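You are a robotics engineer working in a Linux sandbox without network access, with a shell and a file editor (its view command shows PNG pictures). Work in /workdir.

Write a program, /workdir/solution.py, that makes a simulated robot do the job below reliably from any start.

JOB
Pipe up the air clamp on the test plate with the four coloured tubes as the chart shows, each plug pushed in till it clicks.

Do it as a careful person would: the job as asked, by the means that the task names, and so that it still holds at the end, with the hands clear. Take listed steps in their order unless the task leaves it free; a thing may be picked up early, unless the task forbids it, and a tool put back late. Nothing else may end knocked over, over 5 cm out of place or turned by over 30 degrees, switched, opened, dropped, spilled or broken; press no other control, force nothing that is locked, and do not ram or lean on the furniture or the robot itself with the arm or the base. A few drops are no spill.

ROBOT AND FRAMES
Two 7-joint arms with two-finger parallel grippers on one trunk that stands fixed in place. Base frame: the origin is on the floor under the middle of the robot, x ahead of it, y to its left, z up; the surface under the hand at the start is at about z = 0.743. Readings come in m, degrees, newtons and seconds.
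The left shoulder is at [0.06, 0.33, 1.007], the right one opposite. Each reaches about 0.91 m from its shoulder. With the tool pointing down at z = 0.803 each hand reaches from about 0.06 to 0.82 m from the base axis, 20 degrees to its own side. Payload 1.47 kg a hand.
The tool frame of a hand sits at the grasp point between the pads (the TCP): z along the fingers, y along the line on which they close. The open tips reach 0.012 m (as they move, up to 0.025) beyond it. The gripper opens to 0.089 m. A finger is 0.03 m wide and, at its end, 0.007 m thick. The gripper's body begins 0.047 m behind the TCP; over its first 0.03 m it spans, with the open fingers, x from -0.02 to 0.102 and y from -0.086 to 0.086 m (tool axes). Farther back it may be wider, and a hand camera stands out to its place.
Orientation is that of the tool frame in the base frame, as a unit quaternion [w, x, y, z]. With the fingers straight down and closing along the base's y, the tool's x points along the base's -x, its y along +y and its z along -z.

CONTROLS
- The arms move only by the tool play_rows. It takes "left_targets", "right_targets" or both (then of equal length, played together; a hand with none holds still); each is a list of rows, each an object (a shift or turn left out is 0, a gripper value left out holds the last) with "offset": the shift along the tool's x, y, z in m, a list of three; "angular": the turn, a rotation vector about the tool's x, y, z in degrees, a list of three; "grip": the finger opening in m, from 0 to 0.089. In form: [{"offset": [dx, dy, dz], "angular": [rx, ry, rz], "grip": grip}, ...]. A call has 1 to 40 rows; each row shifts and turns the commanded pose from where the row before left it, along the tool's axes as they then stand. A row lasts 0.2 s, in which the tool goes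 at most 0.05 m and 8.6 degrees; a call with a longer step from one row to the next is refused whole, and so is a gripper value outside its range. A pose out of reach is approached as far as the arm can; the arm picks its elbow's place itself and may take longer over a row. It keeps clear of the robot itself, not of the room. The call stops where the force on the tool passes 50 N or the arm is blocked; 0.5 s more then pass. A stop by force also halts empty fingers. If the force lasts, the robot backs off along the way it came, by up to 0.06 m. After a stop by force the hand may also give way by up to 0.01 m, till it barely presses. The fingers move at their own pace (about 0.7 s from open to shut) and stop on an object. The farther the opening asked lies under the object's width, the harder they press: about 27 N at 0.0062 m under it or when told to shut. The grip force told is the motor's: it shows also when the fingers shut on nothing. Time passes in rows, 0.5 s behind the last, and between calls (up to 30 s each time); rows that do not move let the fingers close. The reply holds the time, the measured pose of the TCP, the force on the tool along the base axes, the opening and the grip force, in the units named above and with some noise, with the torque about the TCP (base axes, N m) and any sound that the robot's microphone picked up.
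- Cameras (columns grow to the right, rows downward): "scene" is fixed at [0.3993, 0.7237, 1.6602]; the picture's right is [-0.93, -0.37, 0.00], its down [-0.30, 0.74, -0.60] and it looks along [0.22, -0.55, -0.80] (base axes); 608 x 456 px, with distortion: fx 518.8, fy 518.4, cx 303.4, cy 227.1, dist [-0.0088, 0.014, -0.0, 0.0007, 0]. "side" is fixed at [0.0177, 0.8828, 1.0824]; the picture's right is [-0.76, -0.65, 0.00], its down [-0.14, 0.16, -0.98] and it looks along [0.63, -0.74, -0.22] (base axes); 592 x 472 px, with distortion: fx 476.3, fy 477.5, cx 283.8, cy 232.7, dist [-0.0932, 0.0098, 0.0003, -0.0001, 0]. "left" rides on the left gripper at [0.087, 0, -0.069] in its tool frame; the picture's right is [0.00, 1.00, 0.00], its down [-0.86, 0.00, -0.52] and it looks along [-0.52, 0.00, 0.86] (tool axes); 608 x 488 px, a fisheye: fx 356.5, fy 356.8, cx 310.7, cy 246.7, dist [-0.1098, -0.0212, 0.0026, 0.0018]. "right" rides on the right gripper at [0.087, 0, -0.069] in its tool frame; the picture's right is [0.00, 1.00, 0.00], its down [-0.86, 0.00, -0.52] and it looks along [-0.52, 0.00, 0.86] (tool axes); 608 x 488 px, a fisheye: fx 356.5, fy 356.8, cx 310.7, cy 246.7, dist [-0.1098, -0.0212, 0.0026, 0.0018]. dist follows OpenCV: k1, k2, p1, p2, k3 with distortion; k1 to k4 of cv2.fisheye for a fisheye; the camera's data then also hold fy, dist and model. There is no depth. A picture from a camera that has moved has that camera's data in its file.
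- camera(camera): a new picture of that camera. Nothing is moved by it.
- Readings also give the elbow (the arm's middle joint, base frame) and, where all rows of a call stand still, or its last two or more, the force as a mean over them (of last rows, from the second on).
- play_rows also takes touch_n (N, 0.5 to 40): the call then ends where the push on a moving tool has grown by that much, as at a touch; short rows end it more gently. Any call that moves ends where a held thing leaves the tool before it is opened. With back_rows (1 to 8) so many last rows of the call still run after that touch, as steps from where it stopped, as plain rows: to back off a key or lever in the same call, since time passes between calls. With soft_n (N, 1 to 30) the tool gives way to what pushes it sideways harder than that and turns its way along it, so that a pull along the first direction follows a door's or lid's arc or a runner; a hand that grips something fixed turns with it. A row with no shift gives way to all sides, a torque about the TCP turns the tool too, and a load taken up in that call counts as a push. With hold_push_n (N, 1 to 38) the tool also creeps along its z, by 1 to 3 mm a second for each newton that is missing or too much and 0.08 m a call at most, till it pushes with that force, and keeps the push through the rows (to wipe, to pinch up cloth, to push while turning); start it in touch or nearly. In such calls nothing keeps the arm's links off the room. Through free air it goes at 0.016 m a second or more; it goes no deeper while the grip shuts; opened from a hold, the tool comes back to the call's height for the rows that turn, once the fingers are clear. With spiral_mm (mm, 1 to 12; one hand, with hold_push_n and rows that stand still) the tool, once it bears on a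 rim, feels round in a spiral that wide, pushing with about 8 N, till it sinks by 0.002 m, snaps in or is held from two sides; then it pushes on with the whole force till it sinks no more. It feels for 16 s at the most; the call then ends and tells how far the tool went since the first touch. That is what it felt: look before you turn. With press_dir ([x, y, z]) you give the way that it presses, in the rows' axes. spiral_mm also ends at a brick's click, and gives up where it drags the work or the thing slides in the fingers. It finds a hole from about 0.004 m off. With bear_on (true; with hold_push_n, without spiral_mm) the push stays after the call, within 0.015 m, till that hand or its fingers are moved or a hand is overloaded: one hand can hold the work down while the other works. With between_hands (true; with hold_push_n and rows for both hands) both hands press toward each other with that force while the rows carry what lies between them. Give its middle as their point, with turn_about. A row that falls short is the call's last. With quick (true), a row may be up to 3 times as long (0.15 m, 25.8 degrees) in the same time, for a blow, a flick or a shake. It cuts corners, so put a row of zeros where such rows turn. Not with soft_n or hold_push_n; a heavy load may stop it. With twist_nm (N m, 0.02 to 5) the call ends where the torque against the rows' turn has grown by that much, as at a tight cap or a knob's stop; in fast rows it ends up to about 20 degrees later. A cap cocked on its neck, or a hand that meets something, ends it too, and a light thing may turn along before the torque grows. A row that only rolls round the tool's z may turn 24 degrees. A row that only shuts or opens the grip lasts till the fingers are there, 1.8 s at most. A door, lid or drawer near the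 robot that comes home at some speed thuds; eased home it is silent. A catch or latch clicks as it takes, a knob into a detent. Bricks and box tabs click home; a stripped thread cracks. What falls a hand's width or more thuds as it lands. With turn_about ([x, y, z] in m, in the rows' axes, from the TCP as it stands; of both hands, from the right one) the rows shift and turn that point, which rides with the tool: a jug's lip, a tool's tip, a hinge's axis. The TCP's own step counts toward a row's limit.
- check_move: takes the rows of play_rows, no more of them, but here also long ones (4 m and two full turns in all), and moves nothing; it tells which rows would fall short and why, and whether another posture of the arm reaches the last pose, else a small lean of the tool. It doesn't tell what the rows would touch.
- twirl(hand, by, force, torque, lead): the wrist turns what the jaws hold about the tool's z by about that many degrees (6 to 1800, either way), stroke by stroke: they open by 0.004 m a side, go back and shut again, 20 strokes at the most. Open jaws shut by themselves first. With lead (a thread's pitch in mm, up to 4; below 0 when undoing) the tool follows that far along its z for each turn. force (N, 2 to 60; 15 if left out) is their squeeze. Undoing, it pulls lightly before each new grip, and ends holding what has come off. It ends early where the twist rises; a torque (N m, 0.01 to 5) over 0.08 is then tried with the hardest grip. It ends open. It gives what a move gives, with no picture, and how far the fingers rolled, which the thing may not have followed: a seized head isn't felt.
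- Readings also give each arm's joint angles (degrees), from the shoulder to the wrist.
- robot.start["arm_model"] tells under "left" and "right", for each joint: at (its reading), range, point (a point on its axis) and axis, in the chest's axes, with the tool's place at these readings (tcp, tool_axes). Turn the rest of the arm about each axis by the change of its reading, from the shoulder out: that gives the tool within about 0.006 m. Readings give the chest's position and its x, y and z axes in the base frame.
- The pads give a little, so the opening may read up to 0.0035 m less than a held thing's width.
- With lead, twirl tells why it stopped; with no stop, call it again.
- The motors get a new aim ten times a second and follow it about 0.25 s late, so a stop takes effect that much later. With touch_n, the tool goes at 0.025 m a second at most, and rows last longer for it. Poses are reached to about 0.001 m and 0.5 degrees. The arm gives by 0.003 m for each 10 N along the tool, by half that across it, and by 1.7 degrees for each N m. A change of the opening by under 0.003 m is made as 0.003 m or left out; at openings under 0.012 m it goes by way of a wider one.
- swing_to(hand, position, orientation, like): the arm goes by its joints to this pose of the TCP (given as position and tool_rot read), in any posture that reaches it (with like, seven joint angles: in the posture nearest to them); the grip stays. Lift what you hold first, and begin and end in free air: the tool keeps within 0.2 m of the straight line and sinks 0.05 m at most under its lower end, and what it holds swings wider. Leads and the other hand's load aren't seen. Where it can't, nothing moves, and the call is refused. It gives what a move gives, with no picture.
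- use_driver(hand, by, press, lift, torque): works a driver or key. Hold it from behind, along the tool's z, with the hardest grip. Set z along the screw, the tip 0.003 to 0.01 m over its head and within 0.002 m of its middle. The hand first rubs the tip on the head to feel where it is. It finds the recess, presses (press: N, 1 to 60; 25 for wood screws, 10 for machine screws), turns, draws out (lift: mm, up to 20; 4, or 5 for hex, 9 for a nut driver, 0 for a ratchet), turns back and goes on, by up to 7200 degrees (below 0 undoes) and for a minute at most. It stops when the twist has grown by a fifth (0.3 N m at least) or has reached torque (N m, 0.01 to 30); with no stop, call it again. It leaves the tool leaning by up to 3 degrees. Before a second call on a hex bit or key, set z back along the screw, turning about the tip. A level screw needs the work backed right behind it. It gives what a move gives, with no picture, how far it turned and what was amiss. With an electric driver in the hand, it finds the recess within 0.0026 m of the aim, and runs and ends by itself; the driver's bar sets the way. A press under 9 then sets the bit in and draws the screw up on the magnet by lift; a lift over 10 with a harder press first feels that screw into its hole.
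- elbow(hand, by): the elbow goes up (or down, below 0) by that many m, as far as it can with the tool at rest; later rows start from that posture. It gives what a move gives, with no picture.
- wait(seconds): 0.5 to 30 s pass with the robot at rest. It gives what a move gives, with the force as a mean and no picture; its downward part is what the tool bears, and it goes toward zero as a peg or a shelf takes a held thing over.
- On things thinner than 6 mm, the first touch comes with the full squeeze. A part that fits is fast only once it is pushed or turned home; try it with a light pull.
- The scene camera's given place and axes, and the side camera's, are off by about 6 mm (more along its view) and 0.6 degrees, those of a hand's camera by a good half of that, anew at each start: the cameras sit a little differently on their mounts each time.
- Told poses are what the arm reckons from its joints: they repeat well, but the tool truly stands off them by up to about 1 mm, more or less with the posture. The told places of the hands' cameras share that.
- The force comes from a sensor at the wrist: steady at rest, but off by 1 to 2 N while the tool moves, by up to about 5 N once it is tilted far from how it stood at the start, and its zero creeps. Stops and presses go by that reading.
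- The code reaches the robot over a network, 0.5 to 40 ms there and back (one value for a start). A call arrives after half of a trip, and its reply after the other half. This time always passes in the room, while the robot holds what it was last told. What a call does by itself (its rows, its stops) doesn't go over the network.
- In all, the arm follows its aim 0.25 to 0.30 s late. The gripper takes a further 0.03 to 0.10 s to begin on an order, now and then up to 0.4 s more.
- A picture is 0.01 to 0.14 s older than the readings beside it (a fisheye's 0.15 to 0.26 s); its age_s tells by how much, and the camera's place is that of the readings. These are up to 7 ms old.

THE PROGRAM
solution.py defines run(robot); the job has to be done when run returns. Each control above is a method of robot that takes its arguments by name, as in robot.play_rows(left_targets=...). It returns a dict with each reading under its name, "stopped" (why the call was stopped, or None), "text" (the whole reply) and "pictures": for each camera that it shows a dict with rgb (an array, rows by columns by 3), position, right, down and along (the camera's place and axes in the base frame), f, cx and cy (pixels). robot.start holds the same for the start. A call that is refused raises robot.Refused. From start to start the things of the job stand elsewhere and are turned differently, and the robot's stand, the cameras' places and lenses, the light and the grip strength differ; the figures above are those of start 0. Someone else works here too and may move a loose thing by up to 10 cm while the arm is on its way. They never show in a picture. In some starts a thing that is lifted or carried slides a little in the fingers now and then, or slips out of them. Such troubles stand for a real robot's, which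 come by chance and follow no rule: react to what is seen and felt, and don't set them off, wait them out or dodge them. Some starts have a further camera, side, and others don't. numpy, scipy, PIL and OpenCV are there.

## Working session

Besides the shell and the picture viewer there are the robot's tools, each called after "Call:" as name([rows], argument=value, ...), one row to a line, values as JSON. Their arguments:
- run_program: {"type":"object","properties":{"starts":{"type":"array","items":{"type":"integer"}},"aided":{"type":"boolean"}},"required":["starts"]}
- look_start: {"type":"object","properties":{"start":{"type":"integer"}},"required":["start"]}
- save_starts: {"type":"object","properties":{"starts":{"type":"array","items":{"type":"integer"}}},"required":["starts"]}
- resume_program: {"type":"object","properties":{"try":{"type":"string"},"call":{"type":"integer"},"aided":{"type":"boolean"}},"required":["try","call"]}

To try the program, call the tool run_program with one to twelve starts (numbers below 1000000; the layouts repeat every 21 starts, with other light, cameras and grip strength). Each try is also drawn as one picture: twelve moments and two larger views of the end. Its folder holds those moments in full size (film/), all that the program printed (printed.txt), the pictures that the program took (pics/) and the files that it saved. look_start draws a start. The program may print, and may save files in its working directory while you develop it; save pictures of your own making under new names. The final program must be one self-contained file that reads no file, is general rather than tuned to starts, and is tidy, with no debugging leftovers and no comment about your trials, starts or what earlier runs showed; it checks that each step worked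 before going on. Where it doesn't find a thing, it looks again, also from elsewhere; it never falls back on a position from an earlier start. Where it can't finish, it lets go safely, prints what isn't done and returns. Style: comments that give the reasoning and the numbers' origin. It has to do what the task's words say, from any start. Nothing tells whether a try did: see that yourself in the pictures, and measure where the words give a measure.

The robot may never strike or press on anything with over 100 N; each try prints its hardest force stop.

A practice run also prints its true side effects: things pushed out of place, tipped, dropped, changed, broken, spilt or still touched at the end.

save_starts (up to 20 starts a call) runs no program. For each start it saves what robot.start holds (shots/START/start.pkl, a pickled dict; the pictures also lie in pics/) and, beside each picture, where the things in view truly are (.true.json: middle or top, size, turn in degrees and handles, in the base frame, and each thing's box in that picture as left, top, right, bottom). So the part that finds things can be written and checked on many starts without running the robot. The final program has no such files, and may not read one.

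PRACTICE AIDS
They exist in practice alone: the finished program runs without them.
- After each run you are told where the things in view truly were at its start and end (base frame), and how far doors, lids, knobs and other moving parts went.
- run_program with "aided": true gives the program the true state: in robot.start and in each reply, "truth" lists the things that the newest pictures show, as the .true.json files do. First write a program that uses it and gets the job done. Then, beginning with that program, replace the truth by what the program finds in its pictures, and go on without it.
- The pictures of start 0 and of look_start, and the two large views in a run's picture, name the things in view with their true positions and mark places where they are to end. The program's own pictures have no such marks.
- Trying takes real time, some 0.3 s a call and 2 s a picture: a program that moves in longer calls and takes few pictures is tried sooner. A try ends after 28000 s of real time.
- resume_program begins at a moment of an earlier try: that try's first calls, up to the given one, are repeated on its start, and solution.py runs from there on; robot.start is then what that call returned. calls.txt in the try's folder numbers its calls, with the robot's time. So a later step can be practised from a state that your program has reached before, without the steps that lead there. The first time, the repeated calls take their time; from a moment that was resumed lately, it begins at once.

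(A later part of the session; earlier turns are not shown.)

```bash
cd /workdir; cat src/p6*.py src/p7*.py
```

```text
# ---------------------------------------------------------------- moving the arms
class Trouble(Exception):
    """A step did not work; the message says how."""


def rows_along(path, step, turn):
    """Rows for play_rows that lead through a list of poses, with no row longer than step or turn."""
    poses = [path[0]]
    for a, b in zip(path, path[1:]):
        n = int(max(np.linalg.norm(b[:3] - a[:3]) / step, np.linalg.norm(b[3:] - a[3:]) / turn)) + 1
        poses += [a + (b - a) * (k + 1) / n for k in range(n)]
    return [{"offset": ((b[:3] - a[:3]) @ axes(a)).tolist(),
             "angular": Rotation.from_matrix(axes(a).T @ axes(b)).as_rotvec(degrees=True).tolist()}
            for a, b in zip(poses, poses[1:])]


class Rig:
    """The two arms, with their latest readings."""

    def __init__(self, robot):
        self.robot, self.now = robot, dict(robot.start)
        self.seats, self.mounts = {}, {hand: np.zeros(6) for hand in HANDS}
        self.sounds = []

    def call(self, tool, **arguments):
        try:
            reply = getattr(self.robot, tool)(**arguments)
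        except self.robot.Refused as refusal:
            raise Trouble(f"{tool} was refused: {refusal}") from refusal
        self.now.update(reply)
        self.sounds += [line for line in reply["text"].splitlines() if line.startswith("heard")]
        return reply

    def heard(self, sound, forget=True):
        """Whether the microphone has picked up this sound since it was last forgotten."""
        found = any(sound in line for line in self.sounds)
        if forget:
            self.sounds = [line.replace(sound, "") for line in self.sounds]
        return found

    def width(self, hand):
        return self.now[hand + "_width"]

    def force(self, hand):
        return np.array(self.now[hand + "_wrist_force"])

    def at(self, hand):
        """The hand's pose.  Its last joint stops where the yaw equals the arm's own bearing, so the
        yaw is counted from there: 0 to 360 degrees more than that bearing."""
        point, (w, x, y, z) = np.array(self.now[hand + "_position"]), self.now[hand + "_tool_rot"]
        turn = Rotation.from_matrix(Rotation.from_quat([x, y, z, w]).as_matrix() * [-1.0, 1.0, -1.0])
        yaw, pitch, roll = turn.as_euler("ZYX", degrees=True)
        near = bearing(point - shoulder(hand)) + 180.0 + SIDE[hand] * self.now[hand + "_joint angles"][6]
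        return pose(point, near + wrap(yaw - near), -pitch, roll)

    def wound(self, hand, to):
        """The pose, wound the way that is nearest to how the wrist stands."""
        now = self.at(hand)[3]
        return min(windings(hand, to[None]), key=lambda path: abs(path[0, 3] - now))[0]

    def play(self, paths, step=0.045, turn=8.0, grip=None, rest=0, **options):
        """Move one or both hands through lists of poses.  Gives the last reply."""
        rows = {hand: rows_along([self.at(hand), *path], step, turn) for hand, path in paths.items()}
        count = max(map(len, rows.values())) + rest
        for hand in rows:
            rows[hand] += [{}] * (count - len(rows[hand]))
            if grip is not None:
                rows[hand][0]["grip"] = grip
        for k in range(0, count, 40):
            reply = self.call("play_rows", **{hand + "_targets": rows[hand][k:k + 40] for hand in rows}, **options)
            if reply["stopped"]:
                break
        return reply

    def go(self, paths, **options):
        """Move through free air, and make sure that the hands got there."""
        for _ in range(2):
            reply = self.play(paths, **options)
            if reply["stopped"]:
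                raise Trouble("a move was stopped: " + reply["stopped"])
            errors = np.abs([self.at(hand) - path[-1] for hand, path in paths.items()])
            if errors[:, :3].max() < 0.006 and errors[:, 3:].max() < 2.5:
                return
            paths = {hand: path[-1:] for hand, path in paths.items()}
        raise Trouble("a pose was out of reach")

    def settle(self, hand, to):
        """The joints stick by a millimetre or two: step again until the reading agrees."""
        for _ in range(3):
            if np.linalg.norm(self.at(hand)[:3] - to[:3]) < 0.0005:
                break
            self.go({hand: [to]}, step=0.012)

    def nudge(self, hand, by):
        """Shift the arm's aim, which under a load lies ahead of the hand, and rest for a steady force."""
        count = int(np.linalg.norm(by) / 0.0015) + 1
        rows = [{"offset": (by @ axes(self.at(hand)) / count).tolist()}] * count
        return self.call("play_rows", **{hand + "_targets": rows + [{}] * 3})

    def grip(self, hand, width):
        self.call("play_rows", **{hand + "_targets": [{"grip": width}]})

    def unwind(self, hand):
        """Reaching out from near the shoulder can leave the upper arm turned half round, near the
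        stops of its first and third joints.  Swing it back, with the hand where it is."""
        joints, at = self.now[hand + "_joint angles"], self.at(hand)
        if abs(joints[2]) > 70.0:
            towards = bearing(at[:3] - shoulder(hand))
            like = [-SIDE[hand] * towards, 10.0, 0.0, joints[3], 0.0, joints[5],
                    float(np.clip(SIDE[hand] * (at[3] - towards - 180.0), -170.0, 170.0))]
            try:
                self.call("swing_to", hand=hand, position=at[:3].tolist(),
                          orientation=self.now[hand + "_tool_rot"], like=like)
            except Trouble:
                pass    # the rows may well do without it

    def look(self, hand):
        """A picture; the hand has to have been still for 0.3 s, as a fisheye's picture is that old."""
        picture = self.call("camera", camera=hand)["pictures"][hand]
        seat = self.seats.setdefault(hand, camera_seat(picture, self.at(hand)))
        return View(hand, picture, self.at(hand), self.width(hand), seat, self.mounts[hand])

    def look_from(self, paths, **options):
        self.go(paths, rest=2, **options)
        return [self.look(hand) for hand in paths]


# ---------------------------------------------------------------- looking the work over
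def survey(rig):
    """Find the plate, then look at its ports from several sides to calibrate both cameras."""
    def look(place, yaw, tilt, roll=0.0):
        return rig.look_from({hand: [eased(hand, rig.wound(hand, pose(place(s), yaw(s), tilt, roll * s)), 5.0)]
                              for hand, s in SIDE.items()}, grip=OPEN)

    views = []
    for x, y, z in ((0.51, 0.17, 0.97), (0.56, 0.25, 0.97), (0.46, 0.14, 0.97), (0.60, 0.14, 1.04)):
        views += look(lambda s: [x, s * y, z], lambda s: 0.0, 15.0)
        plate = find_plate(views)
        if plate:
            break
    else:
        raise Trouble("the test plate's ports were not found")
    for k, (u, v, w, yaw, tilt, roll) in enumerate((
            (-0.19, 0.15, 0.15, 0.0, -15.0, 0.0),       # this one shows the fingertips before the plain mat
            (-0.13, 0.15, 0.09, 0.0, 20.0, 0.0), (-0.09, 0.15, 0.16, 45.0, 10.0, 0.0),
            (-0.12, 0.22, 0.12, 15.0, 12.0, 22.0), (-0.10, 0.26, 0.10, 10.0, 15.0, 0.0),
            (-0.09, 0.13, 0.13, 20.0, 10.0, -10.0))):
        views += look(lambda s: plate.to_base([u, s * v, w]), lambda s: plate.yaw + s * yaw, tilt, roll)
        if k >= 3:
            for within in (0.016, 0.005):
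                plate, rig.mounts, counts = adjust(views, plate, rig.mounts, within)
            if min(counts.values()) >= 12:      # twice as many numbers as a mount has unknowns, twice over
                break
    if min(counts.values()) < 6:
        raise Trouble("the ports were seen too seldom to calibrate the cameras")
    return plate, {hand: colour_cast([view for view in views if view.hand == hand], plate) for hand in HANDS}


def colour_at(views, name, points, mask="open", witnesses=1):
    """How surely a tube of this colour is at each point: every view that sees the point has to show it,
    and there have to be so many of them."""
    pixels = [view.project(points) for view in views]
    sees = np.array([sample(getattr(view, mask), px) > 0.5 for view, px in zip(views, pixels)])
    values = np.array([sample(view.colour[name], px) for view, px in zip(views, pixels)])
    return np.where(sees, values, 1.0).min(0) * (sees.sum(0) >= witnesses)


def in_the_way(views, hold, raised):
    """Whether another tube lies where the fingers have to go.  Loose tubes lie flat; the raised ones,
    which are plugged in, are looked for up to the ports' height, and between the fingers too.  It takes
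    two views to tell a tube's height, and to tell a loop of the tube itself from the part to be taken."""
    frame = np.array([hold.axis, heading(hold.yaw + 90.0), UP])
    middle = hold.point - hold.axis * (0.010 if hold.is_plug else 0.0)
    for name in CHART:
        boxes = [(0.0115, 0.022, -0.002, 0.002, 1 + (name == hold.colour))]
        if name in raised and name != hold.colour:
            boxes.append((0.0, 0.026, 0.014, 0.040, 2))
        for near, far, low, high, witnesses in boxes:
            grid = np.mgrid[-0.018:0.019:0.002, near:far:0.002, low:high:0.003].reshape(3, -1).T
            points = middle + np.vstack([grid, grid * [1.0, -1.0, 1.0]]) @ frame
            if (colour_at(views, name, points, witnesses=witnesses) > 0.5).sum() > 5:
                return True
    return False


class Overview:
    """The tubes as views from above show them: for each colour its free plugs, spots along it, and
    whether something lies across it or hides a part of it."""

    def __init__(self, views, plate, plugged):
        self.views, maps = views, [Map(view, plate) for view in views]
        self.plugs, self.spots, self.covered = {}, {}, {}
        for name, ports in CHART.items():
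            taken = [before_port(plate, port, -0.012) for port in ports if port in plugged]
            if len(taken) == 2:
                continue
            found, self.spots[name] = [], []
            for flat in maps:
                view = flat.view
                self.spots[name] += [spot for spot in flat.spots(name) if self.nearest(spot.point)[0] is view
                                     and box_distance(plate.to_plate(spot.point), BENCH) < 0.02]
                for guess in flat.plugs(name):
                    ray = unit(guess.point - view.place)
                    if -ray[2] > 0.6 and all(np.linalg.norm(np.cross(point - view.place, ray)) > 0.025 for point in taken):
                        plug = lying_plug(view, guess, plate)
                        if plug.quality > 0.68:     # a bare piece of tube gives about 0.55
                            found.append((plug.quality * guess.quality * -ray[2], plug))
            self.plugs[name] = []
            for _, plug in sorted(found, key=lambda entry: -entry[0]):
                if len(self.plugs[name]) + len(taken) < 2 and all(
                        np.linalg.norm(plug.point - other.point) > 0.05 for other in self.plugs[name]):
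                    self.plugs[name].append(plug)
            self.covered[name] = self.crossed(name, maps)

    def nearest(self, point):
        """The view that looks most steeply on the point, in a list of one."""
        return [max(self.views, key=lambda view: sample(view.open, view.project(point[None]))[0]
                    - unit(point - view.place)[2])]

    def crossed(self, name, maps):
        """A tube that runs under another one shows as two or more long pieces."""
        if not self.spots[name]:
            return True
        middle = np.median([spot.point for spot in self.spots[name]], 0)
        flat = next(flat for flat in maps if flat.view is self.nearest(middle)[0])
        on_bench = flat.colour[name][int((BENCH[0] - Map.CORNER[0]) / Map.STEP):]
        stats = cv2.connectedComponentsWithStats((on_bench > 0.4).astype(np.uint8))[2][1:]
        return (np.hypot(stats[:, 2], stats[:, 3]) * Map.STEP > 0.04).sum() > 1
```

```bash
cd /workdir; sed -n 1,250p src/p8*.py
```

```text
# ---------------------------------------------------------------- the job
class Step:
    """One thing to do: take a hold with a hand, and carry it along the path that route(hold) gives."""

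    def __init__(self, hand, hold, route=None, port=None, raking=None):
        self.hand, self.hold, self.route, self.port, self.raking = hand, hold, route, port, raking


class Job:
    def __init__(self, robot):
        self.rig = Rig(robot)
        self.plugged = set()        # ports that have their plug
        self.doubted = set()        # those of them whose plug may have come loose since
        self.pressed = set()        # those that have been pressed home again
        self.failures = []          # (hand, hold) of the steps that went wrong
        self.shifts = dict.fromkeys(CHART, 0)
        self.plate = self.casts = None

    # ------------------------------------------------------------ looking
    def look_from(self, paths):
        views = self.rig.look_from(paths)
        for view in views:
            read_colours(view, self.plate, self.casts[view.hand])
        return views

    def over(self, hand, to):
        """The way to a pose over the fixtures: up, across and down."""
        now = self.rig.at(hand)
        high = [moved(at, UP * max(TRAVEL_Z - at[2], 0.0)) for at in (now, to)]
        return [eased(hand, at, -WRIST_SLACK) for at in high] + [to]

    def set_out(self, hand, to):
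        """Take a hand to a pose, and the other one out of its way."""
        idle = next(other for other in HANDS if other != hand)
        parked = pose([0.40, 0.53 * SIDE[idle], 1.08], *self.rig.at(idle)[3:])
        self.rig.unwind(hand)
        self.rig.go({hand: self.over(hand, to), idle: self.over(idle, eased(idle, parked, 30.0))}, grip=OPEN, rest=2)

    def overview(self, again):
        """Look down on the bench with both hands; each time that it is again, from other places too."""
        places = [(-0.10, 0.20), (-0.19, 0.36), (-0.20, 0.15), (-0.02, 0.30)]
        views = []
        for u, v in places[:1] + [places[1 + k % 3] for k in range(min(again, 3))]:
            wanted = {hand: pose(self.plate.to_base([u, s * v, 0.25]), self.plate.yaw, -8.0) for hand, s in SIDE.items()}
            views += self.look_from({hand: self.over(hand, eased(hand, self.rig.wound(hand, at), 12.0))
                                     for hand, at in wanted.items()})
        seen = Overview(views, self.plate, self.plugged)
        if self.rig.heard("pop"):
            self.doubted |= self.plugged
        self.doubted |= {port for name in CHART for port in CHART[name]
                         if port in self.plugged - self.pressed and not self.looks_plugged(seen, name, port)}
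        return seen

    def looks_plugged(self, seen, name, port):
        """The back of the sleeve and the tube's first bit show before the port, at its height."""
        line = self.plate.port(port) - np.outer(np.arange(0.018, 0.038, 0.002), self.plate.axes[0])
        return colour_at(seen.nearest(line[-1]), name, line, "past_hand").mean() > 0.6

    # ------------------------------------------------------------ choosing
    def raised(self):
        return [name for name in CHART if self.plugged & set(CHART[name])]

    def second_route(self, hand, first, second):
        def route(plug):
            paths = windings(hand, second_path(self.plate, plug, first, second))
            if not paths:
                return np.inf, None
            inserted = moved(paths[0][-1], (STAND_OFF + 0.012) * self.plate.axes[0])
            return strain(hand, np.vstack([paths[0], inserted])), paths[0]
        return route

    def first_route(self, hand, port, angle):
        def route(plug):
            grasp = self.rig.wound(hand, grasp_pose(plug))
            path, short = first_path(self.plate, hand, grasp, plug.colour, port, angle)
            inserted = moved(path[-1], (STAND_OFF + 0.012) * self.plate.axes[0])
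            cost = strain(hand, np.vstack([grasp, path, inserted])) + abs(path[-1, 3] - grasp[3]) / 900.0
            return cost + short / 0.04 if short < 0.06 else np.inf, np.vstack([grasp, path])
        return route

    def shift_route(self, hand, change, lift):
        """Lift a tube by a spot, and put it down turned and moved as change(spot) says."""
        def route(spot):
            best = np.inf, None
            for flip in (0.0, 180.0):
                point, turn = change(spot)
                start = moved(grasp_pose(spot), 0.0) + [0.0, 0.0, 0.0, flip, 0.0, 0.0]
                end = pose([*point[:2], self.plate.floor(point) + FINGERTIP + 0.012], start[3] + turn)
                for path in windings(hand, np.array([start, moved(start, UP * 0.04), end])):
                    high = [eased(hand, moved(path[k], UP * lift), -WRIST_SLACK) for k in (0, 2)]
                    path = np.array([*path[:2], *high, moved(path[2], UP * 0.04), path[2]])
                    cost = strain(hand, path) + abs(path[0, 3] - self.rig.at(hand)[3]) / 900.0
                    if cost < best[0] and fits(self.plate, path[0]):
                        best = cost, path
            return best
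        return route

    def tails(self, name, first, second):
        """The angles at which the tail may be laid so that a hand can finish the tube, with their costs."""
        options = []
        for angle, cost in tail_angles(name):
            free = tail_end(self.plate, name, first, angle)
            cost += min(self.second_route(hand, first, second)(free)[0] for hand in HANDS)
            cost += 0.4 * (angle * (PORT_V[second] - PORT_V[first]) < 0.0)      # the longer way round
            if cost < np.inf:
                options.append((angle, cost))
        return options

    def plug_steps(self, seen, plug):
        """The ways to bring this plug to a port, with their costs."""
        if not fits(self.plate, grasp_pose(plug)) or in_the_way(seen.views, plug, self.raised()):
            return []
        steps = []
        for hand, (port, other) in itertools.product(HANDS, itertools.permutations(CHART[plug.colour])):
            if port in self.plugged or stretch(hand, grasp_pose(plug)) > REACH:
                continue
            if other in self.plugged:
                routes = [(self.second_route(hand, other, port), 0.0)]
            else:
                routes = [(self.first_route(hand, port, angle), cost) for angle, cost in self.tails(plug.colour, port, other)]
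            steps += [(cost + route(plug)[0] + self.bad_luck(hand, plug), Step(hand, plug, route, port))
                      for route, cost in routes]
        return [step for step in steps if step[0] < np.inf]

    def shift_steps(self, seen, name):
        """The ways to lay a tube so that one of its plugs can be brought to a port, with their costs."""
        plate, span = self.plate, SPAN[name]
        spots = seen.spots[name]
        if len(spots) < 3:
            return []
        points = np.array([spot.point for spot in seen.spots[name]])
        taken = [port for port in CHART[name] if port in self.plugged]
        moves = []
        if taken:       # swing the tail about its port, by a spot that lies on the plate or the bench
            pivot = before_port(plate, taken[0], 0.009)
            other = next(port for port in CHART[name] if port != taken[0])
            ranked = [(abs(np.linalg.norm(spot.point - pivot) - 0.7 * span) / 0.1, spot) for spot in spots
                      if 0.14 < np.linalg.norm(spot.point - pivot) < span - 0.06]
            for angle, cost in self.tails(name, taken[0], other):
                def swing(spot, way=plate.yaw + 180.0 - angle):
                    reach = np.linalg.norm((spot.point - pivot)[:2]) - 0.015
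                    along = spot.yaw + 180.0 * (spot.axis @ (spot.point - pivot) < 0.0)
                    return pivot + reach * heading(way), wrap(way - along)
                end = tail_end(plate, name, taken[0], angle)
                moves.append((cost + 2.0 * in_the_way(seen.views, end, self.raised()), swing, 0.08))
        else:           # lay the loose tube along the plate, by a spot near its middle
            ends = max(itertools.combinations([*points, *(plug.point for plug in seen.plugs[name])], 2),
                       key=lambda pair: np.linalg.norm(pair[0] - pair[1]))
            middle, turn = (ends[0] + ends[1]) / 2.0, (plate.yaw - bearing(ends[0] - ends[1])) % 180.0 - 90.0
            ranked = [(np.linalg.norm(spot.point - middle) / 0.1, spot) for spot in spots]
            for u, v in itertools.product((-0.11, -0.165, -0.255), np.arange(-0.25, 0.26, 0.1)):
                place = plate.to_base([u, v, 0.0])
                place[2] = plate.floor(place) + PLUG_R
                plugs = [Hold(name, place + s * span / 2.0 * plate.axes[1], plate.yaw + s * 90.0) for s in (1, -1)]
                costs = [cost for plug in plugs for cost, _ in self.plug_steps(seen, plug)]
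                if costs and np.linalg.norm(place - middle) > 0.05:
                    line = place + np.outer(np.linspace(-0.55, 0.55, 80) * span, plate.axes[1])
                    crowded = any(colour_at(seen.nearest(place), other, line + du * plate.axes[0]).max() > 0.8
                                  for other in CHART if other != name for du in (-0.02, 0.0, 0.02))

                    def lay(spot, place=place):
                        return place + Rotation.from_euler("z", turn, degrees=True).apply(spot.point - middle), turn
                    moves.append((min(costs) + crowded + 0.3 * (u < PLATE[0]) + abs(v) / 2.0, lay, 0.6 * span))
        free = ((cost, spot) for cost, spot in sorted(ranked, key=lambda entry: entry[0])
                if any(fits(plate, grasp_pose(spot) + [0.0, 0.0, 0.0, flip, 0.0, 0.0]) for flip in (0.0, 180.0))
                and not in_the_way(seen.views, spot, self.raised()))
        steps = []
        for (spot_cost, spot), (move_cost, change, lift), hand in itertools.product(
                itertools.islice(free, 6), sorted(moves, key=lambda move: move[0])[:6], HANDS):
            route = self.shift_route(hand, change, lift)
            steps.append((spot_cost + move_cost + route(spot)[0] + self.bad_luck(hand, spot), Step(hand, spot, route)))
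        return [step for step in steps if step[0] < np.inf]

    def rake_steps(self, seen, name):
        """The ways to rake a tube away from the fixtures, with their costs.  Near its middle it moves as a whole."""
        plate, steps = self.plate, []
        for spot, side in itertools.product(seen.spots[name], (1.0, -1.0)):
            if plate.to_plate(spot.point)[0] > -0.075 and abs(spot.axis @ plate.axes[0]) < 0.7:
                path = rake_path(plate, spot, side)
                if path is not None:
                    swept = spot.point + skin(np.array([-0.11, 0.025, -0.025, 0.025, 0.0, 0.0]), 0.002) @ plate.axes
                    cost = sum(3.0 * (colour_at(seen.views, other, swept).max() > 0.8) for other in CHART if other != name)
                    cost += np.linalg.norm(spot.point - np.mean([other.point for other in seen.spots[name]], 0)) / 0.1
                    steps += [(cost + strain(hand, wound) + self.bad_luck(hand, spot), Step(hand, spot, raking=wound))
                              for hand in HANDS for wound in windings(hand, path)]
        return [step for step in steps if step[0] < np.inf]

    def bad_luck(self, hand, hold):
        """What has failed at this place before is tried later than other ways."""
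        return sum(1.5 + 0.5 * (hand == before) for before, other in self.failures
                   if other.colour == hold.colour and np.linalg.norm(other.point - hold.point) < 0.03)

    def choose(self, seen):
        """The cheapest step.  A begun tube is finished first.  Then come those near the ports, which the
        finished loops would cage in, and one that lies on top goes before the one beneath it.  A tube is
        only shifted where none of its plugs can be used as it lies."""
        def delay(name):
            depth = np.median([-self.plate.to_plate(spot.point)[0] for spot in seen.spots[name]] or [1.0])
            return -3.0 if name in self.raised() else min(depth, 0.18) / 0.05 + 1.5 * seen.covered[name]

        steps = []
        for name in sorted(seen.plugs, key=delay):
            if steps and delay(name) > min(cost for cost, _ in steps):
                break
            options = [step for plug in seen.plugs[name] for step in self.plug_steps(seen, plug)]
            for more in (self.shift_steps, self.rake_steps):
                if not options or min(cost for cost, _ in options) > 3.0:
                    options += [(cost + 0.3 + 1.5 * self.shifts[name], step) for cost, step in more(seen, name)]
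            steps += [(delay(name) + cost, step) for cost, step in options]
        return min(steps, key=lambda entry: entry[0])[1] if steps else None

    # ------------------------------------------------------------ taking hold
    def close_look(self, step):
        """Look at the hold from beside it and from over it.  Gives it as it lies now, and its path."""
        rig, plate, hand, hold = self.rig, self.plate, step.hand, step.hold

        def find(view, near, within):
            flat = Map(view, plate)
            found = (flat.plugs if near.is_plug else flat.spots)(near.colour, near.point, within)
            if not near.is_plug:
                return min(found, key=lambda spot: np.linalg.norm(spot.point - near.point), default=None)
            return next((guess for guess in found if lying_plug(view, guess, plate).quality > 0.62), None)

        def path_for(hold):
            if hold is None:
                raise Trouble(f"the {step.hold} is not there")
            path = step.route(hold)[1] if step.route(hold)[0] < np.inf else None
            if path is None or not fits(plate, path[0]):
                raise Trouble(f"the {hold} cannot be taken as it lies")
            return path

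        # Seen from 0.11 to one side, the hold's height and slope show; the side nearer the arm is easier.
        grasp = path_for(hold)[0]
        sides = [pose([*(hold.point + s * 0.11 * heading(grasp[3] + 90.0))[:2], TRAVEL_Z - 0.02], grasp[3]) for s in (1, -1)]
        beside = eased(hand, min(sides, key=lambda at: stretch(hand, at) + plate.to_plate(at[:3])[0]), -10.0)
        self.set_out(hand, beside)
        views = [rig.look(hand)]
        read_colours(views[0], plate, self.casts[hand])
        first = find(views[0], hold, 0.13)      # someone may have moved it by 0.1
        grasp = path_for(first and (lying_plug(views[0], first, plate) if hold.is_plug else first))[0]
        hover = moved(grasp, UP * HOVER)
        views += self.look_from({hand: [eased(hand, moved(hover, UP * 0.11), -WRIST_SLACK), hover]})
        hold = find(views[1], first, 0.05)
        if hold and hold.is_plug:
            hold = plug_from(views, [first, hold], plate)
            if hold.quality < 0.68:
                raise Trouble(f"the two looks at the {step.hold} disagree")
            if hold.point[2] < plate.floor(hold.point) + PLUG_R + 0.0025 and abs(hold.pitch) < 5.0:
```

```bash
cd /workdir; sed -n 251,480p src/p8*.py; cat dev/hook.py; cat dev/steps.sh dev/sub.py
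```

```text
                hold = lying_plug(views[1], hold, plate)    # it lies flat, so its height is known exactly
        elif hold:
            hold.point = views[1].on_plane(views[1].project(hold.point), UP * (plate.floor(hold.point) + TUBE_R), UP)
        path = path_for(hold)
        if in_the_way(views, hold, self.raised()):
            raise Trouble(f"another tube is too near the {hold}")
        return hold, path

    def check_grip(self, hand, hold):
        width = 2.0 * (PLUG_R if hold.is_plug else TUBE_R)
        if not width - 0.0035 < self.rig.width(hand) < width + 0.002:
            raise Trouble(f"the {hold.colour} {'plug' if hold.is_plug else 'tube'} is not in the fingers")

    def take(self, hand, hold, grasp):
        """Go down till the fingertips feel the bench, or a little past the grasp where nothing is under it."""
        rig = self.rig
        rig.go({hand: [moved(grasp, UP * 0.02)]}, step=0.02)
        rig.settle(hand, moved(grasp, UP * 0.012))
        reply = rig.play({hand: [moved(grasp, UP * -0.003)]}, step=0.0015, touch_n=2.5)
        if not reply["stopped"]:
            rig.play({hand: [grasp]})
        elif rig.at(hand)[2] > grasp[2] + 0.003:
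            raise Trouble(f"the fingers came down on something beside the {hold}")
        rig.grip(hand, 0.0)
        self.check_grip(hand, hold)
        at = rig.at(hand)
        return (hold.point - at[:3]) @ axes(at) * [1.0, 0.0, 1.0]

    def rake(self, step):
        rig, hand, (down, out) = self.rig, step.hand, step.raking
        self.set_out(hand, moved(down, UP * 0.14))
        rig.grip(hand, 0.0)
        rig.go({hand: [moved(down, UP * 0.02)]}, step=0.02)
        rig.settle(hand, moved(down, UP * 0.012))
        rig.play({hand: [moved(down, UP * -0.005)]}, step=0.0015, touch_n=2.5)
        above = rig.at(hand)[2] - down[2]
        if above > 0.003:
            raise Trouble(f"the fingers came down on something beside the {step.hold}")
        self.shifts[step.hold.colour] += 1
        rig.play({hand: [moved(at, UP * (above + 0.001)) for at in (down, out)]}, step=0.005, touch_n=8.0)
        rig.go({hand: [moved(rig.at(hand), UP * 0.08)]}, step=0.02)
        rig.grip(hand, OPEN)

    def let_go(self, hand):
        """Put down what the hand holds, clear of the fixtures, then open it and lift it."""
        rig, plate = self.rig, self.plate
        at = rig.at(hand)
        if 0.002 < rig.width(hand) < 0.018 and at[2] > plate.floor(at[:3]) + 0.04:
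            u = plate.to_plate(at[:3])[0]
            at = moved(at, (np.clip(u, -0.27, -0.09) - u) * plate.axes[0])
            down = pose([*at[:2], plate.floor(at[:3]) + FINGERTIP + 0.01], at[3], TILT)
            if not rig.play({hand: [at, moved(down, UP * min(at[2] - down[2], 0.04))]}, step=0.03)["stopped"]:
                rig.play({hand: [down]}, step=0.005, touch_n=3.0)
        rig.grip(hand, OPEN)
        at = rig.at(hand)
        if at[2] < TRAVEL_Z - 0.1:
            rig.play({hand: [moved(at, UP * 0.06 - 0.008 * plate.axes[0])]}, step=0.02)

    # ------------------------------------------------------------ plugging in
    def push(self, hand, tip, hole, zero):
        """Push the held plug in from just before the hole.  Tells whether it clicked.

        A straight plug clicks at 15 to 17 N and slides in the fingers at about 24 N.  The arm gives
        sideways under the push, and that or a slant jams the stem.  So the push grows step by step,
        each step gives way to the sideways force, and from 18 N on the plug is rocked, not forced."""
        rig, inward = self.rig, self.plate.axes[0]

        def load():
            return (zero - rig.force(hand)) @ inward

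        def depth():
            return (rig.at(hand)[:3] + axes(rig.at(hand)) @ tip - hole) @ inward

        def advance(by):
            reply = rig.nudge(hand, by * inward + (rig.force(hand) - zero + load() * inward) / STIFF_ACROSS)
            if reply["stopped"] or rig.width(hand) < 0.009:
                raise Trouble("the plug left the fingers or the hand was blocked during the push")

        def build_up(force):
            for _ in range(12):
                if load() > force or rig.heard("snap", forget=False):
                    break
                advance(np.clip((force + 1.0 - load()) / STIFF_ALONG, 0.001, 0.0025))

        rig.heard("snap")
        advance(0.006)
        build_up(7.5)
        if depth() < 0.003:     # in the bore it would be 5 mm deep by now, so it is on the rim
            advance(-load() / STIFF_ALONG - 0.002)
            rig.call("play_rows", **{hand + "_targets": [{}] * 3}, hold_push_n=9.0, spiral_mm=5.0,
                     press_dir=(inward @ axes(rig.at(hand))).tolist(), turn_about=tip.tolist())
        for rock in (-4.0, 4.0, -7.0, 7.0):
            if depth() > 0.002:
                build_up(18.0)
                if not rig.heard("snap", forget=False):
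                    rows = [{"angular": [0.0, way * rock / 5.0, 0.0]} for way in (1.0, -1.0) for _ in range(5)]
                    rig.call("play_rows", **{hand + "_targets": rows + [{}] * 3}, turn_about=tip.tolist())
        clicked = rig.heard("snap")
        if clicked:
            build_up(12.0)      # the click comes just before the collar meets the port
        for _ in range(2):      # a loaded arm would jump when the fingers open
            advance(-load() / STIFF_ALONG)
        return clicked

    def leave(self, hand):
        """Let go of a plug in its port, and go up and away from the fixtures."""
        self.rig.grip(hand, OPEN)
        at, inward = self.rig.at(hand), self.plate.axes[0]
        self.rig.go({hand: [moved(at, UP * 0.03 - 0.01 * inward), moved(at, UP * 0.07 - 0.04 * inward)]}, step=0.015)

    def insert(self, hand, colour, port, in_hand):
        """From the stand-off: line the plug up with the port and push it in.  Tells whether it clicked;
        if not, the hand is at the stand-off again."""
        rig, plate, (inward, left, _) = self.rig, self.plate, self.plate.axes
        stand_off, zero = rig.at(hand), rig.force(hand)
        view = rig.look(hand)
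        read_colours(view, plate, self.casts[hand])
        # The picture gives the port's place sideways.  Its height is best taken from the survey, as
        # the plug's was at the grasp: then an error in it cancels.
        hole, pixel = plate.port(port), see_port(view, plate.port(port), plate.yaw, 0.005)
        if pixel is not None:
            hole += (view.on_plane(pixel, hole, inward) - hole) @ left * left
        plug = held_plug(view, colour, in_hand)
        slid = (plug.point - stand_off[:3]) @ axes(stand_off) - in_hand
        print("port", port, pixel, (hole - plate.port(port)).round(4), (slid * 1000).round(1), round(plug.pitch, 1), round(plug.quality, 2), (in_hand - IN_HAND).round(4))
        ready = holding(hole - (TIP + 0.004) * inward, stand_off[3] + wrap(plate.yaw - stand_off[3]), TILT, in_hand)
        rig.go({hand: [ready]}, step=0.008)
        rig.settle(hand, ready)
        clicked = self.push(hand, in_hand + TIP * inward @ axes(ready), hole, zero)
        print("inserted", port, clicked)
        if not clicked:
            rig.go({hand: [moved(rig.at(hand), -0.015 * inward), stand_off]}, step=0.005, rest=2)
        return clicked

    def press(self, port):
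        """Take hold of the plug in a port once more and push it home; or find that it is gone."""
        rig, plate, inward = self.rig, self.plate, self.plate.axes[0]
        print("pressing", port, "again")
        self.doubted.discard(port)
        self.pressed.add(port)
        grasp = holding(before_port(plate, port, -0.008), plate.yaw)    # on the sleeve, home or 5 mm short
        hand, path = min(((hand, path) for hand in HANDS for path in windings(hand, grasp[None])),
                         key=lambda way: strain(*way) + stretch(*way)[0])
        grasp, back = path[0], moved(path[0], UP * 0.06 - 0.04 * inward)
        try:
            self.set_out(hand, back)
            zero = rig.force(hand)
            if see_port(rig.look(hand), plate.port(port), plate.yaw, 0.005) is None:
                rig.go({hand: [moved(grasp, UP * 0.03)]}, step=0.015)
                if rig.play({hand: [grasp]}, step=0.003, touch_n=4.0)["stopped"]:
                    raise Trouble(f"something lies over the plug in {port}")
                rig.grip(hand, 0.0)
            if 0.009 < rig.width(hand) < 0.015:
                self.push(hand, IN_HAND + TIP * inward @ axes(grasp), plate.port(port), zero)
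            else:
                self.plugged.discard(port)
        except Trouble as trouble:
            print("  that failed:", trouble)
        self.leave(hand)

    def carry_out(self, step, guarded):
        rig, hand = self.rig, step.hand
        hold, path = self.close_look(step)
        print("hold", hold, round(hold.yaw), round(hold.pitch), round(hold.quality, 2))
        in_hand = self.take(hand, hold, path[0])
        # A tube that runs under another or between the fixtures could snag: 5 N is half of what pulls a plug out.
        rig.go({hand: path[1:2]}, step=0.015)
        if guarded and rig.play({hand: path[2:3]}, touch_n=5.0)["stopped"]:
            rig.play({hand: path[1:2]}, step=0.03)
            raise Trouble(f"the {hold.colour} tube caught on something or slipped")
        rig.go({hand: path[2:]}, step=0.03, turn=7.0, rest=2)
        self.check_grip(hand, hold)
        if not step.port:
            self.shifts[hold.colour] += 1
            self.let_go(hand)
        elif any(self.insert(hand, hold.colour, step.port, in_hand) for _ in range(2)):
            self.plugged.add(step.port)
            self.pressed.discard(step.port)
            self.leave(hand)
        else:
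            if hold.colour in self.raised():    # a bent tube would spring off anywhere: unbend it first
                rig.go({hand: path[-2:0:-1]}, step=0.03, turn=7.0)
            raise Trouble(f"the {hold.colour} plug did not click into {step.port}")

    def work(self):
        self.plate, self.casts = survey(self.rig)
        again = 0
        for _ in range(45):     # eight steps would do if all lay well and nothing slipped
            seen = self.overview(again)
            if self.doubted:
                for port in sorted(self.doubted):
                    self.press(port)
                continue
            if len(self.plugged) == len(PORT_V):
                return
            step = self.choose(seen)
            if step is None:
                again += 1
                if again > 3:
                    raise Trouble("no tube that is left can be seen and reached")
                continue
            again, name = 0, step.hold.colour
            print(f"{step.hand} hand: {step.hold} to {step.port or 'a better place'}")
            near_fixtures = any(self.plate.to_plate(spot.point)[0] > -0.012 for spot in seen.spots[name])
            try:
                if step.route:
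                    self.carry_out(step, name not in self.raised() and (seen.covered[name] or near_fixtures))
                else:
                    self.rake(step)
            except Trouble as trouble:
                print("  that failed:", trouble)
                self.failures.append((step.hand, step.hold))
                self.let_go(step.hand)


def run(robot):
    job = Job(robot)
    try:
        job.work()
    except Trouble as trouble:
        print("stopped:", trouble)
    missing = sorted(set(PORT_V) - job.plugged | job.doubted)
    print(f"not done: no plug has clicked into {missing}" if missing else "done: all eight plugs clicked in")


# ---- development logging
import pickle as _pk
_LOG=[]; _TAG=['']
_F=open('dbg.txt','w',buffering=1)
def print(*a,**k):
    _F.write(' '.join(map(str,a))+'\n')

_look=Rig.look
def _look2(self,hand):
    v=_look(self,hand)
    pic=dict(self.now['pictures'][hand]); 
    _pk.dump(dict(hand=hand,pic=pic,at=v.at,mount=self.mounts[hand],tag=_TAG[0],truth=self.now.get('truth'),t=self.now.get('t'),width=self.now[hand+'_width']),open('v%03d.pkl'%len(_LOG),'wb'))
    print('   [pic %d %s %s t=%.1f]'%(len(_LOG),hand,_TAG[0],self.now.get('t',0)))
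    _LOG.append(1)
    return v
Rig.look=_look2
_call=Rig.call
def _call2(self,tool,**a):
    r=_call(self,tool,**a)
    if tool not in('camera','check_move'):
        hs=[h for h in HANDS if h+'_targets' in a or a.get('hand')==h]
        ex=[l for l in r['text'].split('\n') if not l.startswith(('t:','left_','right_','chest','left joints allow','right joints allow','stops so far','stopped in','truth'))]
        print('   t%.1f %s'%(r.get('t',0),tool[:4]),*['%s %s w%.4f F%s J%s'%(h[0],np.r_[self.at(h)[:3].round(4),self.at(h)[3:].round(1)].tolist(),self.now[h+'_width'],self.now[h+'_wrist_force'],[round(j) for j in self.now[h+'_joint angles']]) for h in hs],(r['stopped'] or '')[:80],str(ex)[:300] if ex else '')
    return r
Rig.call=_call2
np.set_printoptions(suppress=True,precision=4,linewidth=200)
_survey=survey
def survey(rig):
    plate,casts=_survey(rig)
    _pk.dump((plate.origin,plate.yaw,rig.mounts),open('plate.pkl','wb')); _pk.dump(casts,open('casts.pkl','wb'))
    print('plate',plate.origin,plate.yaw)
    return plate,casts
_run=run
def run(robot):
    import traceback,builtins
    try: _run(robot)
    except Exception:
        print(traceback.format_exc())
    builtins.print(''.join(l for l in open('dbg.txt') if not l.startswith(('   ','port ','hold ','left hand','right hand','plate')) and ' True' not in l)[-1000:])
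#!/bin/bash
# steps.sh RUN [maxlines]
awk '/\[pic /{p=$2} /heard: (pop|thud)|passed|blocked|left the|slip|out of reach/&&/^   t/{sub(/J\[[^]]*\]/,""); print "      !" substr($0,4,200)} !/^   /&&!/^port |^hold |^plate| True/{gsub(/ hand:| that failed:|the fingers |at |a better place/,""); gsub(/  +/," "); print p, substr($0,1,90)}' /workdir/runs/$1/dbg.txt | head -${2:-60}
import glob
def F(k): return glob.glob(f'/workdir/src/p{k}_*.py')[0]
def sub(k,a,b):
    f=F(k); s=open(f).read(); assert s.count(a)==1,(f,a,s.count(a)); open(f,'w').write(s.replace(a,b))
def between(k,a,b,new):
    f=F(k); s=open(f).read(); i=s.index(a); j=s.index(b,i) if b else len(s); open(f,'w').write(s[:i]+new+s[j:])
```

```bash
cd /workdir; cat dev/lib.py dev/w1.py dev/sh2.py; ls runs/018_start59 | head -20; dev/steps.sh 018_start59 70
```

```text
import sys,glob,json,pickle,os,types,numpy as np,cv2
np.set_printoptions(suppress=True,precision=4,linewidth=170)
def source(): return ''.join(open(f).read() for f in sorted(glob.glob('/workdir/src/p*.py')))
S=types.ModuleType('S'); open('/tmp/_sol.py','w').write(source()); exec(compile(source(),'/tmp/_sol.py','exec'),S.__dict__)
def load(s): return pickle.load(open(f'/workdir/shots/{s}/start.pkl','rb'))
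def mont(ims,cols,name='/workdir/view/z.png'):
    h=max(i.shape[0] for i in ims); w=max(i.shape[1] for i in ims)
    rows=(len(ims)+cols-1)//cols
    M=np.zeros((h*rows,w*cols,3),np.uint8)
    for k,i in enumerate(ims):
        M[(k//cols)*h:(k//cols)*h+i.shape[0],(k%cols)*w:(k%cols)*w+i.shape[1]]=i
    cv2.imwrite(name,M[:,:,::-1])
def label(im,t,sc=0.7):
    im=np.ascontiguousarray(im).copy(); cv2.putText(im,str(t),(5,20),0,sc,(255,0,255),2 if sc>0.5 else 1); return im
def rundir(run):
    g=sorted(glob.glob(f'/workdir/runs/{run}')) or sorted(glob.glob(f'/workdir/runs/*_start{run}')); return g[-1]
def rec(run,i): return pickle.load(open(f'{rundir(run)}/v{i:03d}.pkl','rb'))
def nrec(run): return len(glob.glob(rundir(run)+'/v*.pkl'))
def platef(run):
    o,y,m=pickle.load(open(rundir(run)+'/plate.pkl','rb')); return S.Plate(o,y),m
import functools
@functools.lru_cache(None)
def seat(run,h):
    e=next(e for e in (rec(run,i) for i in range(nrec(run))) if e['hand']==h); return S.camera_seat(e['pic'],e['at'])
def view(run,i):
    e=rec(run,i); v=S.View(e['hand'],e['pic'],e['at'],e['width'],seat(run,e['hand']),platef(run)[1][e['hand']]); T=e['truth']; v.truth=(T['things'] if isinstance(T,dict) else T) or []; v.tag=e['tag']; return v
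def overlay(v,p,k=4,half=0.04):
    c=v.project(p.point); n=int(half*v.focal[0]/np.linalg.norm(p.point-v.place)); k=150/n
    M=np.array([[k,0,150-k*c[0]],[0,k,150-k*c[1]]]); im=cv2.warpAffine(v.rgb,M,(300,300),flags=cv2.INTER_CUBIC)
    px=(np.mgrid[0:300,0:300][::-1].reshape(2,-1).T-150)/k+c
    for part in (S.STUB,S.SLEEVE,S.COLLAR,S.STEM):
        d=S.outline_distance(v,px,p.point,p.axis,part).reshape(300,300); im[abs(d)*k<0.5]=(255,0,255)
    return im
from lib import *
class FakeRobot:
    def __init__(s): s.start={}
def mkjob(r,idx,plugged=()):
    pl,m=platef(r); job=S.Job(FakeRobot()); job.plate=pl; job.plugged=set(plugged); V=[view(r,i) for i in idx]
    job.casts=pickle.load(open(rundir(r)+'/casts.pkl','rb'))
    for v in V: S.read_colours(v,pl,job.casts[v.hand])
    job.rig.at=lambda h:[v for v in V if v.hand==h][-1].at.copy()
    return job,V
def draw(V,seen,sc=1.0):
    ims=[]
    for v in V:
        im=cv2.resize(v.rgb,None,fx=sc,fy=sc,interpolation=cv2.INTER_CUBIC)
        for c in seen.plugs:
            for s in seen.spots[c]: cv2.circle(im,tuple((v.project(s.point)*sc).astype(int).tolist()),1,(255,255,255),-1)
            for p in seen.plugs[c]:
                a,b=(v.project(np.array([p.point,p.point+0.04*p.axis]))*sc).astype(int).tolist(); cv2.arrowedLine(im,a,b,(255,0,255),1)
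        ims.append(im)
    return ims
if __name__=='__main__':
    r=sys.argv[1]; idx=eval(sys.argv[2]); plugged=sys.argv[3].split(',') if len(sys.argv)>3 else []
    job,V=mkjob(r,idx,plugged); seen=S.Overview(V,job.plate,job.plugged)
    for c in seen.plugs:
        print(c,len(seen.spots[c]),seen.covered[c])
        for p in seen.plugs[c]:
            print('  ',p,job.plate.to_plate(p.point),round(p.yaw),round(p.quality,2),'fits',S.fits(job.plate,S.grasp_pose(p)),'inway',S.in_the_way(seen.nearest(p.point),p,job.raised()),[(round(k,1),s.hand[0],s.port) for k,s in job.plug_steps(seen,p)])
        print('  tails',[(a,b,job.tails(c,a,b)) for a,b in (S.CHART[c],S.CHART[c][::-1])])
        print('  shift',sorted([(round(k,1),s.hand[0]) for k,s in job.shift_steps(seen,c)])[:3])
    mont(draw(V,seen),2)
from lib import *
# sh2.py cols scale run:idx run:idx ...
ims=[]
for a in sys.argv[3:]:
    r,i=a.split(':'); v=view(r,int(i)); ims.append(label(cv2.resize(v.rgb[::-1,::-1],None,fx=float(sys.argv[2]),fy=float(sys.argv[2]),interpolation=cv2.INTER_AREA),a[-6:],0.5))
mont(ims,int(sys.argv[1]))
calls.txt
casts.pkl
dbg.txt
film
film.png
pics
plate.pkl
printed.txt
solution.py
v000.pkl
v001.pkl
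v002.pkl
v003.pkl
v004.pkl
v005.pkl
v006.pkl
v007.pkl
v008.pkl
v009.pkl
v010.pkl
11 right blue plug [ 0.574 -0.007 0.752] to P
16 left blue plug [0.381 0.051 0.746] to OUT
21 right yellow tube [ 0.615 -0.206 0.75 ] to 
25 right red tube [ 0.681 -0.154 0.75 ] to 
27 right green plug [0.47 0.198 0.746] to B
32 right green plug [ 0.389 -0.103 0.746] to REAR
37 left yellow plug [0.492 0.054 0.746] to G
39  came down on something beside the yellow plug [0.492 0.055 0.746]
41 left yellow plug [0.492 0.054 0.746] to G
43  came down on something beside the yellow plug [0.492 0.055 0.746]
45 right red tube [ 0.644 -0.29 0.75 ] to 
47 right yellow tube [ 0.504 -0.107 0.75 ] to 
51 left yellow plug [0.53 0.157 0.752] to G
56 left yellow plug [0.394 0.194 0.746] to M
61 right red tube [ 0.627 -0.212 0.75 ] to 
63  another tube is too near the red tube [ 0.63 -0.209 0.748]
65 right red tube [ 0.623 -0.176 0.75 ] to 
67  the red tube caught on something or slipped
69 right red plug [ 0.631 -0.429 0.752] to A
74 right red tube [ 0.395 -0.081 0.75 ] to 
78 right red plug [ 0.496 -0.374 0.746] to NOSE
80  came down on something beside the red plug [ 0.497 -0.374 0.746]
82 right red plug [ 0.497 -0.374 0.746] to NOSE
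84  came down on something beside the red plug [ 0.497 -0.374 0.746]
86 right red plug [ 0.497 -0.375 0.746] to NOSE
88  came down on something beside the red plug [ 0.497 -0.375 0.746]
90 right red tube [ 0.501 -0.312 0.75 ] to 
92  came down on something beside the red tube [ 0.498 -0.322 0.742]
94 right red tube [ 0.495 -0.278 0.75 ] to 
96  came down on something beside the red tube [ 0.493 -0.276 0.742]
98 right red plug [ 0.496 -0.375 0.746] to NOSE
100  came down on something beside the red plug [ 0.497 -0.374 0.746]
102 right red tube [ 0.501 -0.315 0.75 ] to 
104  came down on something beside the red tube [ 0.498 -0.313 0.742]
106 right red tube [ 0.498 -0.344 0.75 ] to 
108  came down on something beside the red tube [ 0.498 -0.341 0.742]
110 right red tube [ 0.495 -0.27 0.75 ] to 
112  came down on something beside the red tube [ 0.498 -0.295 0.742]
114 right red plug [ 0.497 -0.374 0.746] to NOSE
116  came down on something beside the red plug [ 0.497 -0.374 0.746]
118 right red tube [ 0.498 -0.309 0.75 ] to 
120  came down on something beside the red tube [ 0.498 -0.316 0.742]
122 right red tube [ 0.495 -0.273 0.75 ] to 
124  came down on something beside the red tube [ 0.498 -0.294 0.742]
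126 right red plug [ 0.497 -0.374 0.746] to NOSE
128  came down on something beside the red plug [ 0.497 -0.375 0.746]
130 right red tube [ 0.498 -0.342 0.75 ] to 
132  came down on something beside the red tube [ 0.498 -0.343 0.742]
134 right red tube [ 0.495 -0.273 0.75 ] to 
136  came down on something beside the red tube [ 0.494 -0.275 0.742]
138 right red plug [ 0.497 -0.374 0.746] to NOSE
140  came down on something beside the red plug [ 0.497 -0.374 0.746]
142 right red tube [ 0.5 -0.344 0.75 ] to 
144  came down on something beside the red tube [ 0.498 -0.349 0.742]
146 right red tube [ 0.501 -0.312 0.75 ] to 
148  came down on something beside the red tube [ 0.5 -0.327 0.742]
150 right red tube [ 0.501 -0.311 0.75 ] to 
152  came down on something beside the red tube [ 0.498 -0.316 0.742]
154 right red tube [ 0.498 -0.344 0.75 ] to 
156  came down on something beside the red tube [ 0.498 -0.337 0.742]
158 right red tube [ 0.495 -0.272 0.75 ] to 
160  came down on something beside the red tube [ 0.494 -0.274 0.742]
162 right red plug [ 0.497 -0.374 0.746] to NOSE
164  came down on something beside the red plug [ 0.497 -0.375 0.746]
166 right red tube [ 0.495 -0.276 0.75 ] to 
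168  came down on something beside the red tube [ 0.494 -0.275 0.742]
170 right red tube [ 0.5 -0.308 0.75 ] to 
172  came down on something beside the red tube [ 0.498 -0.317 0.742]
174 right red tube [ 0.498 -0.342 0.75 ] to 
176  came down on something beside the red tube [ 0.498 -0.352 0.742]
```

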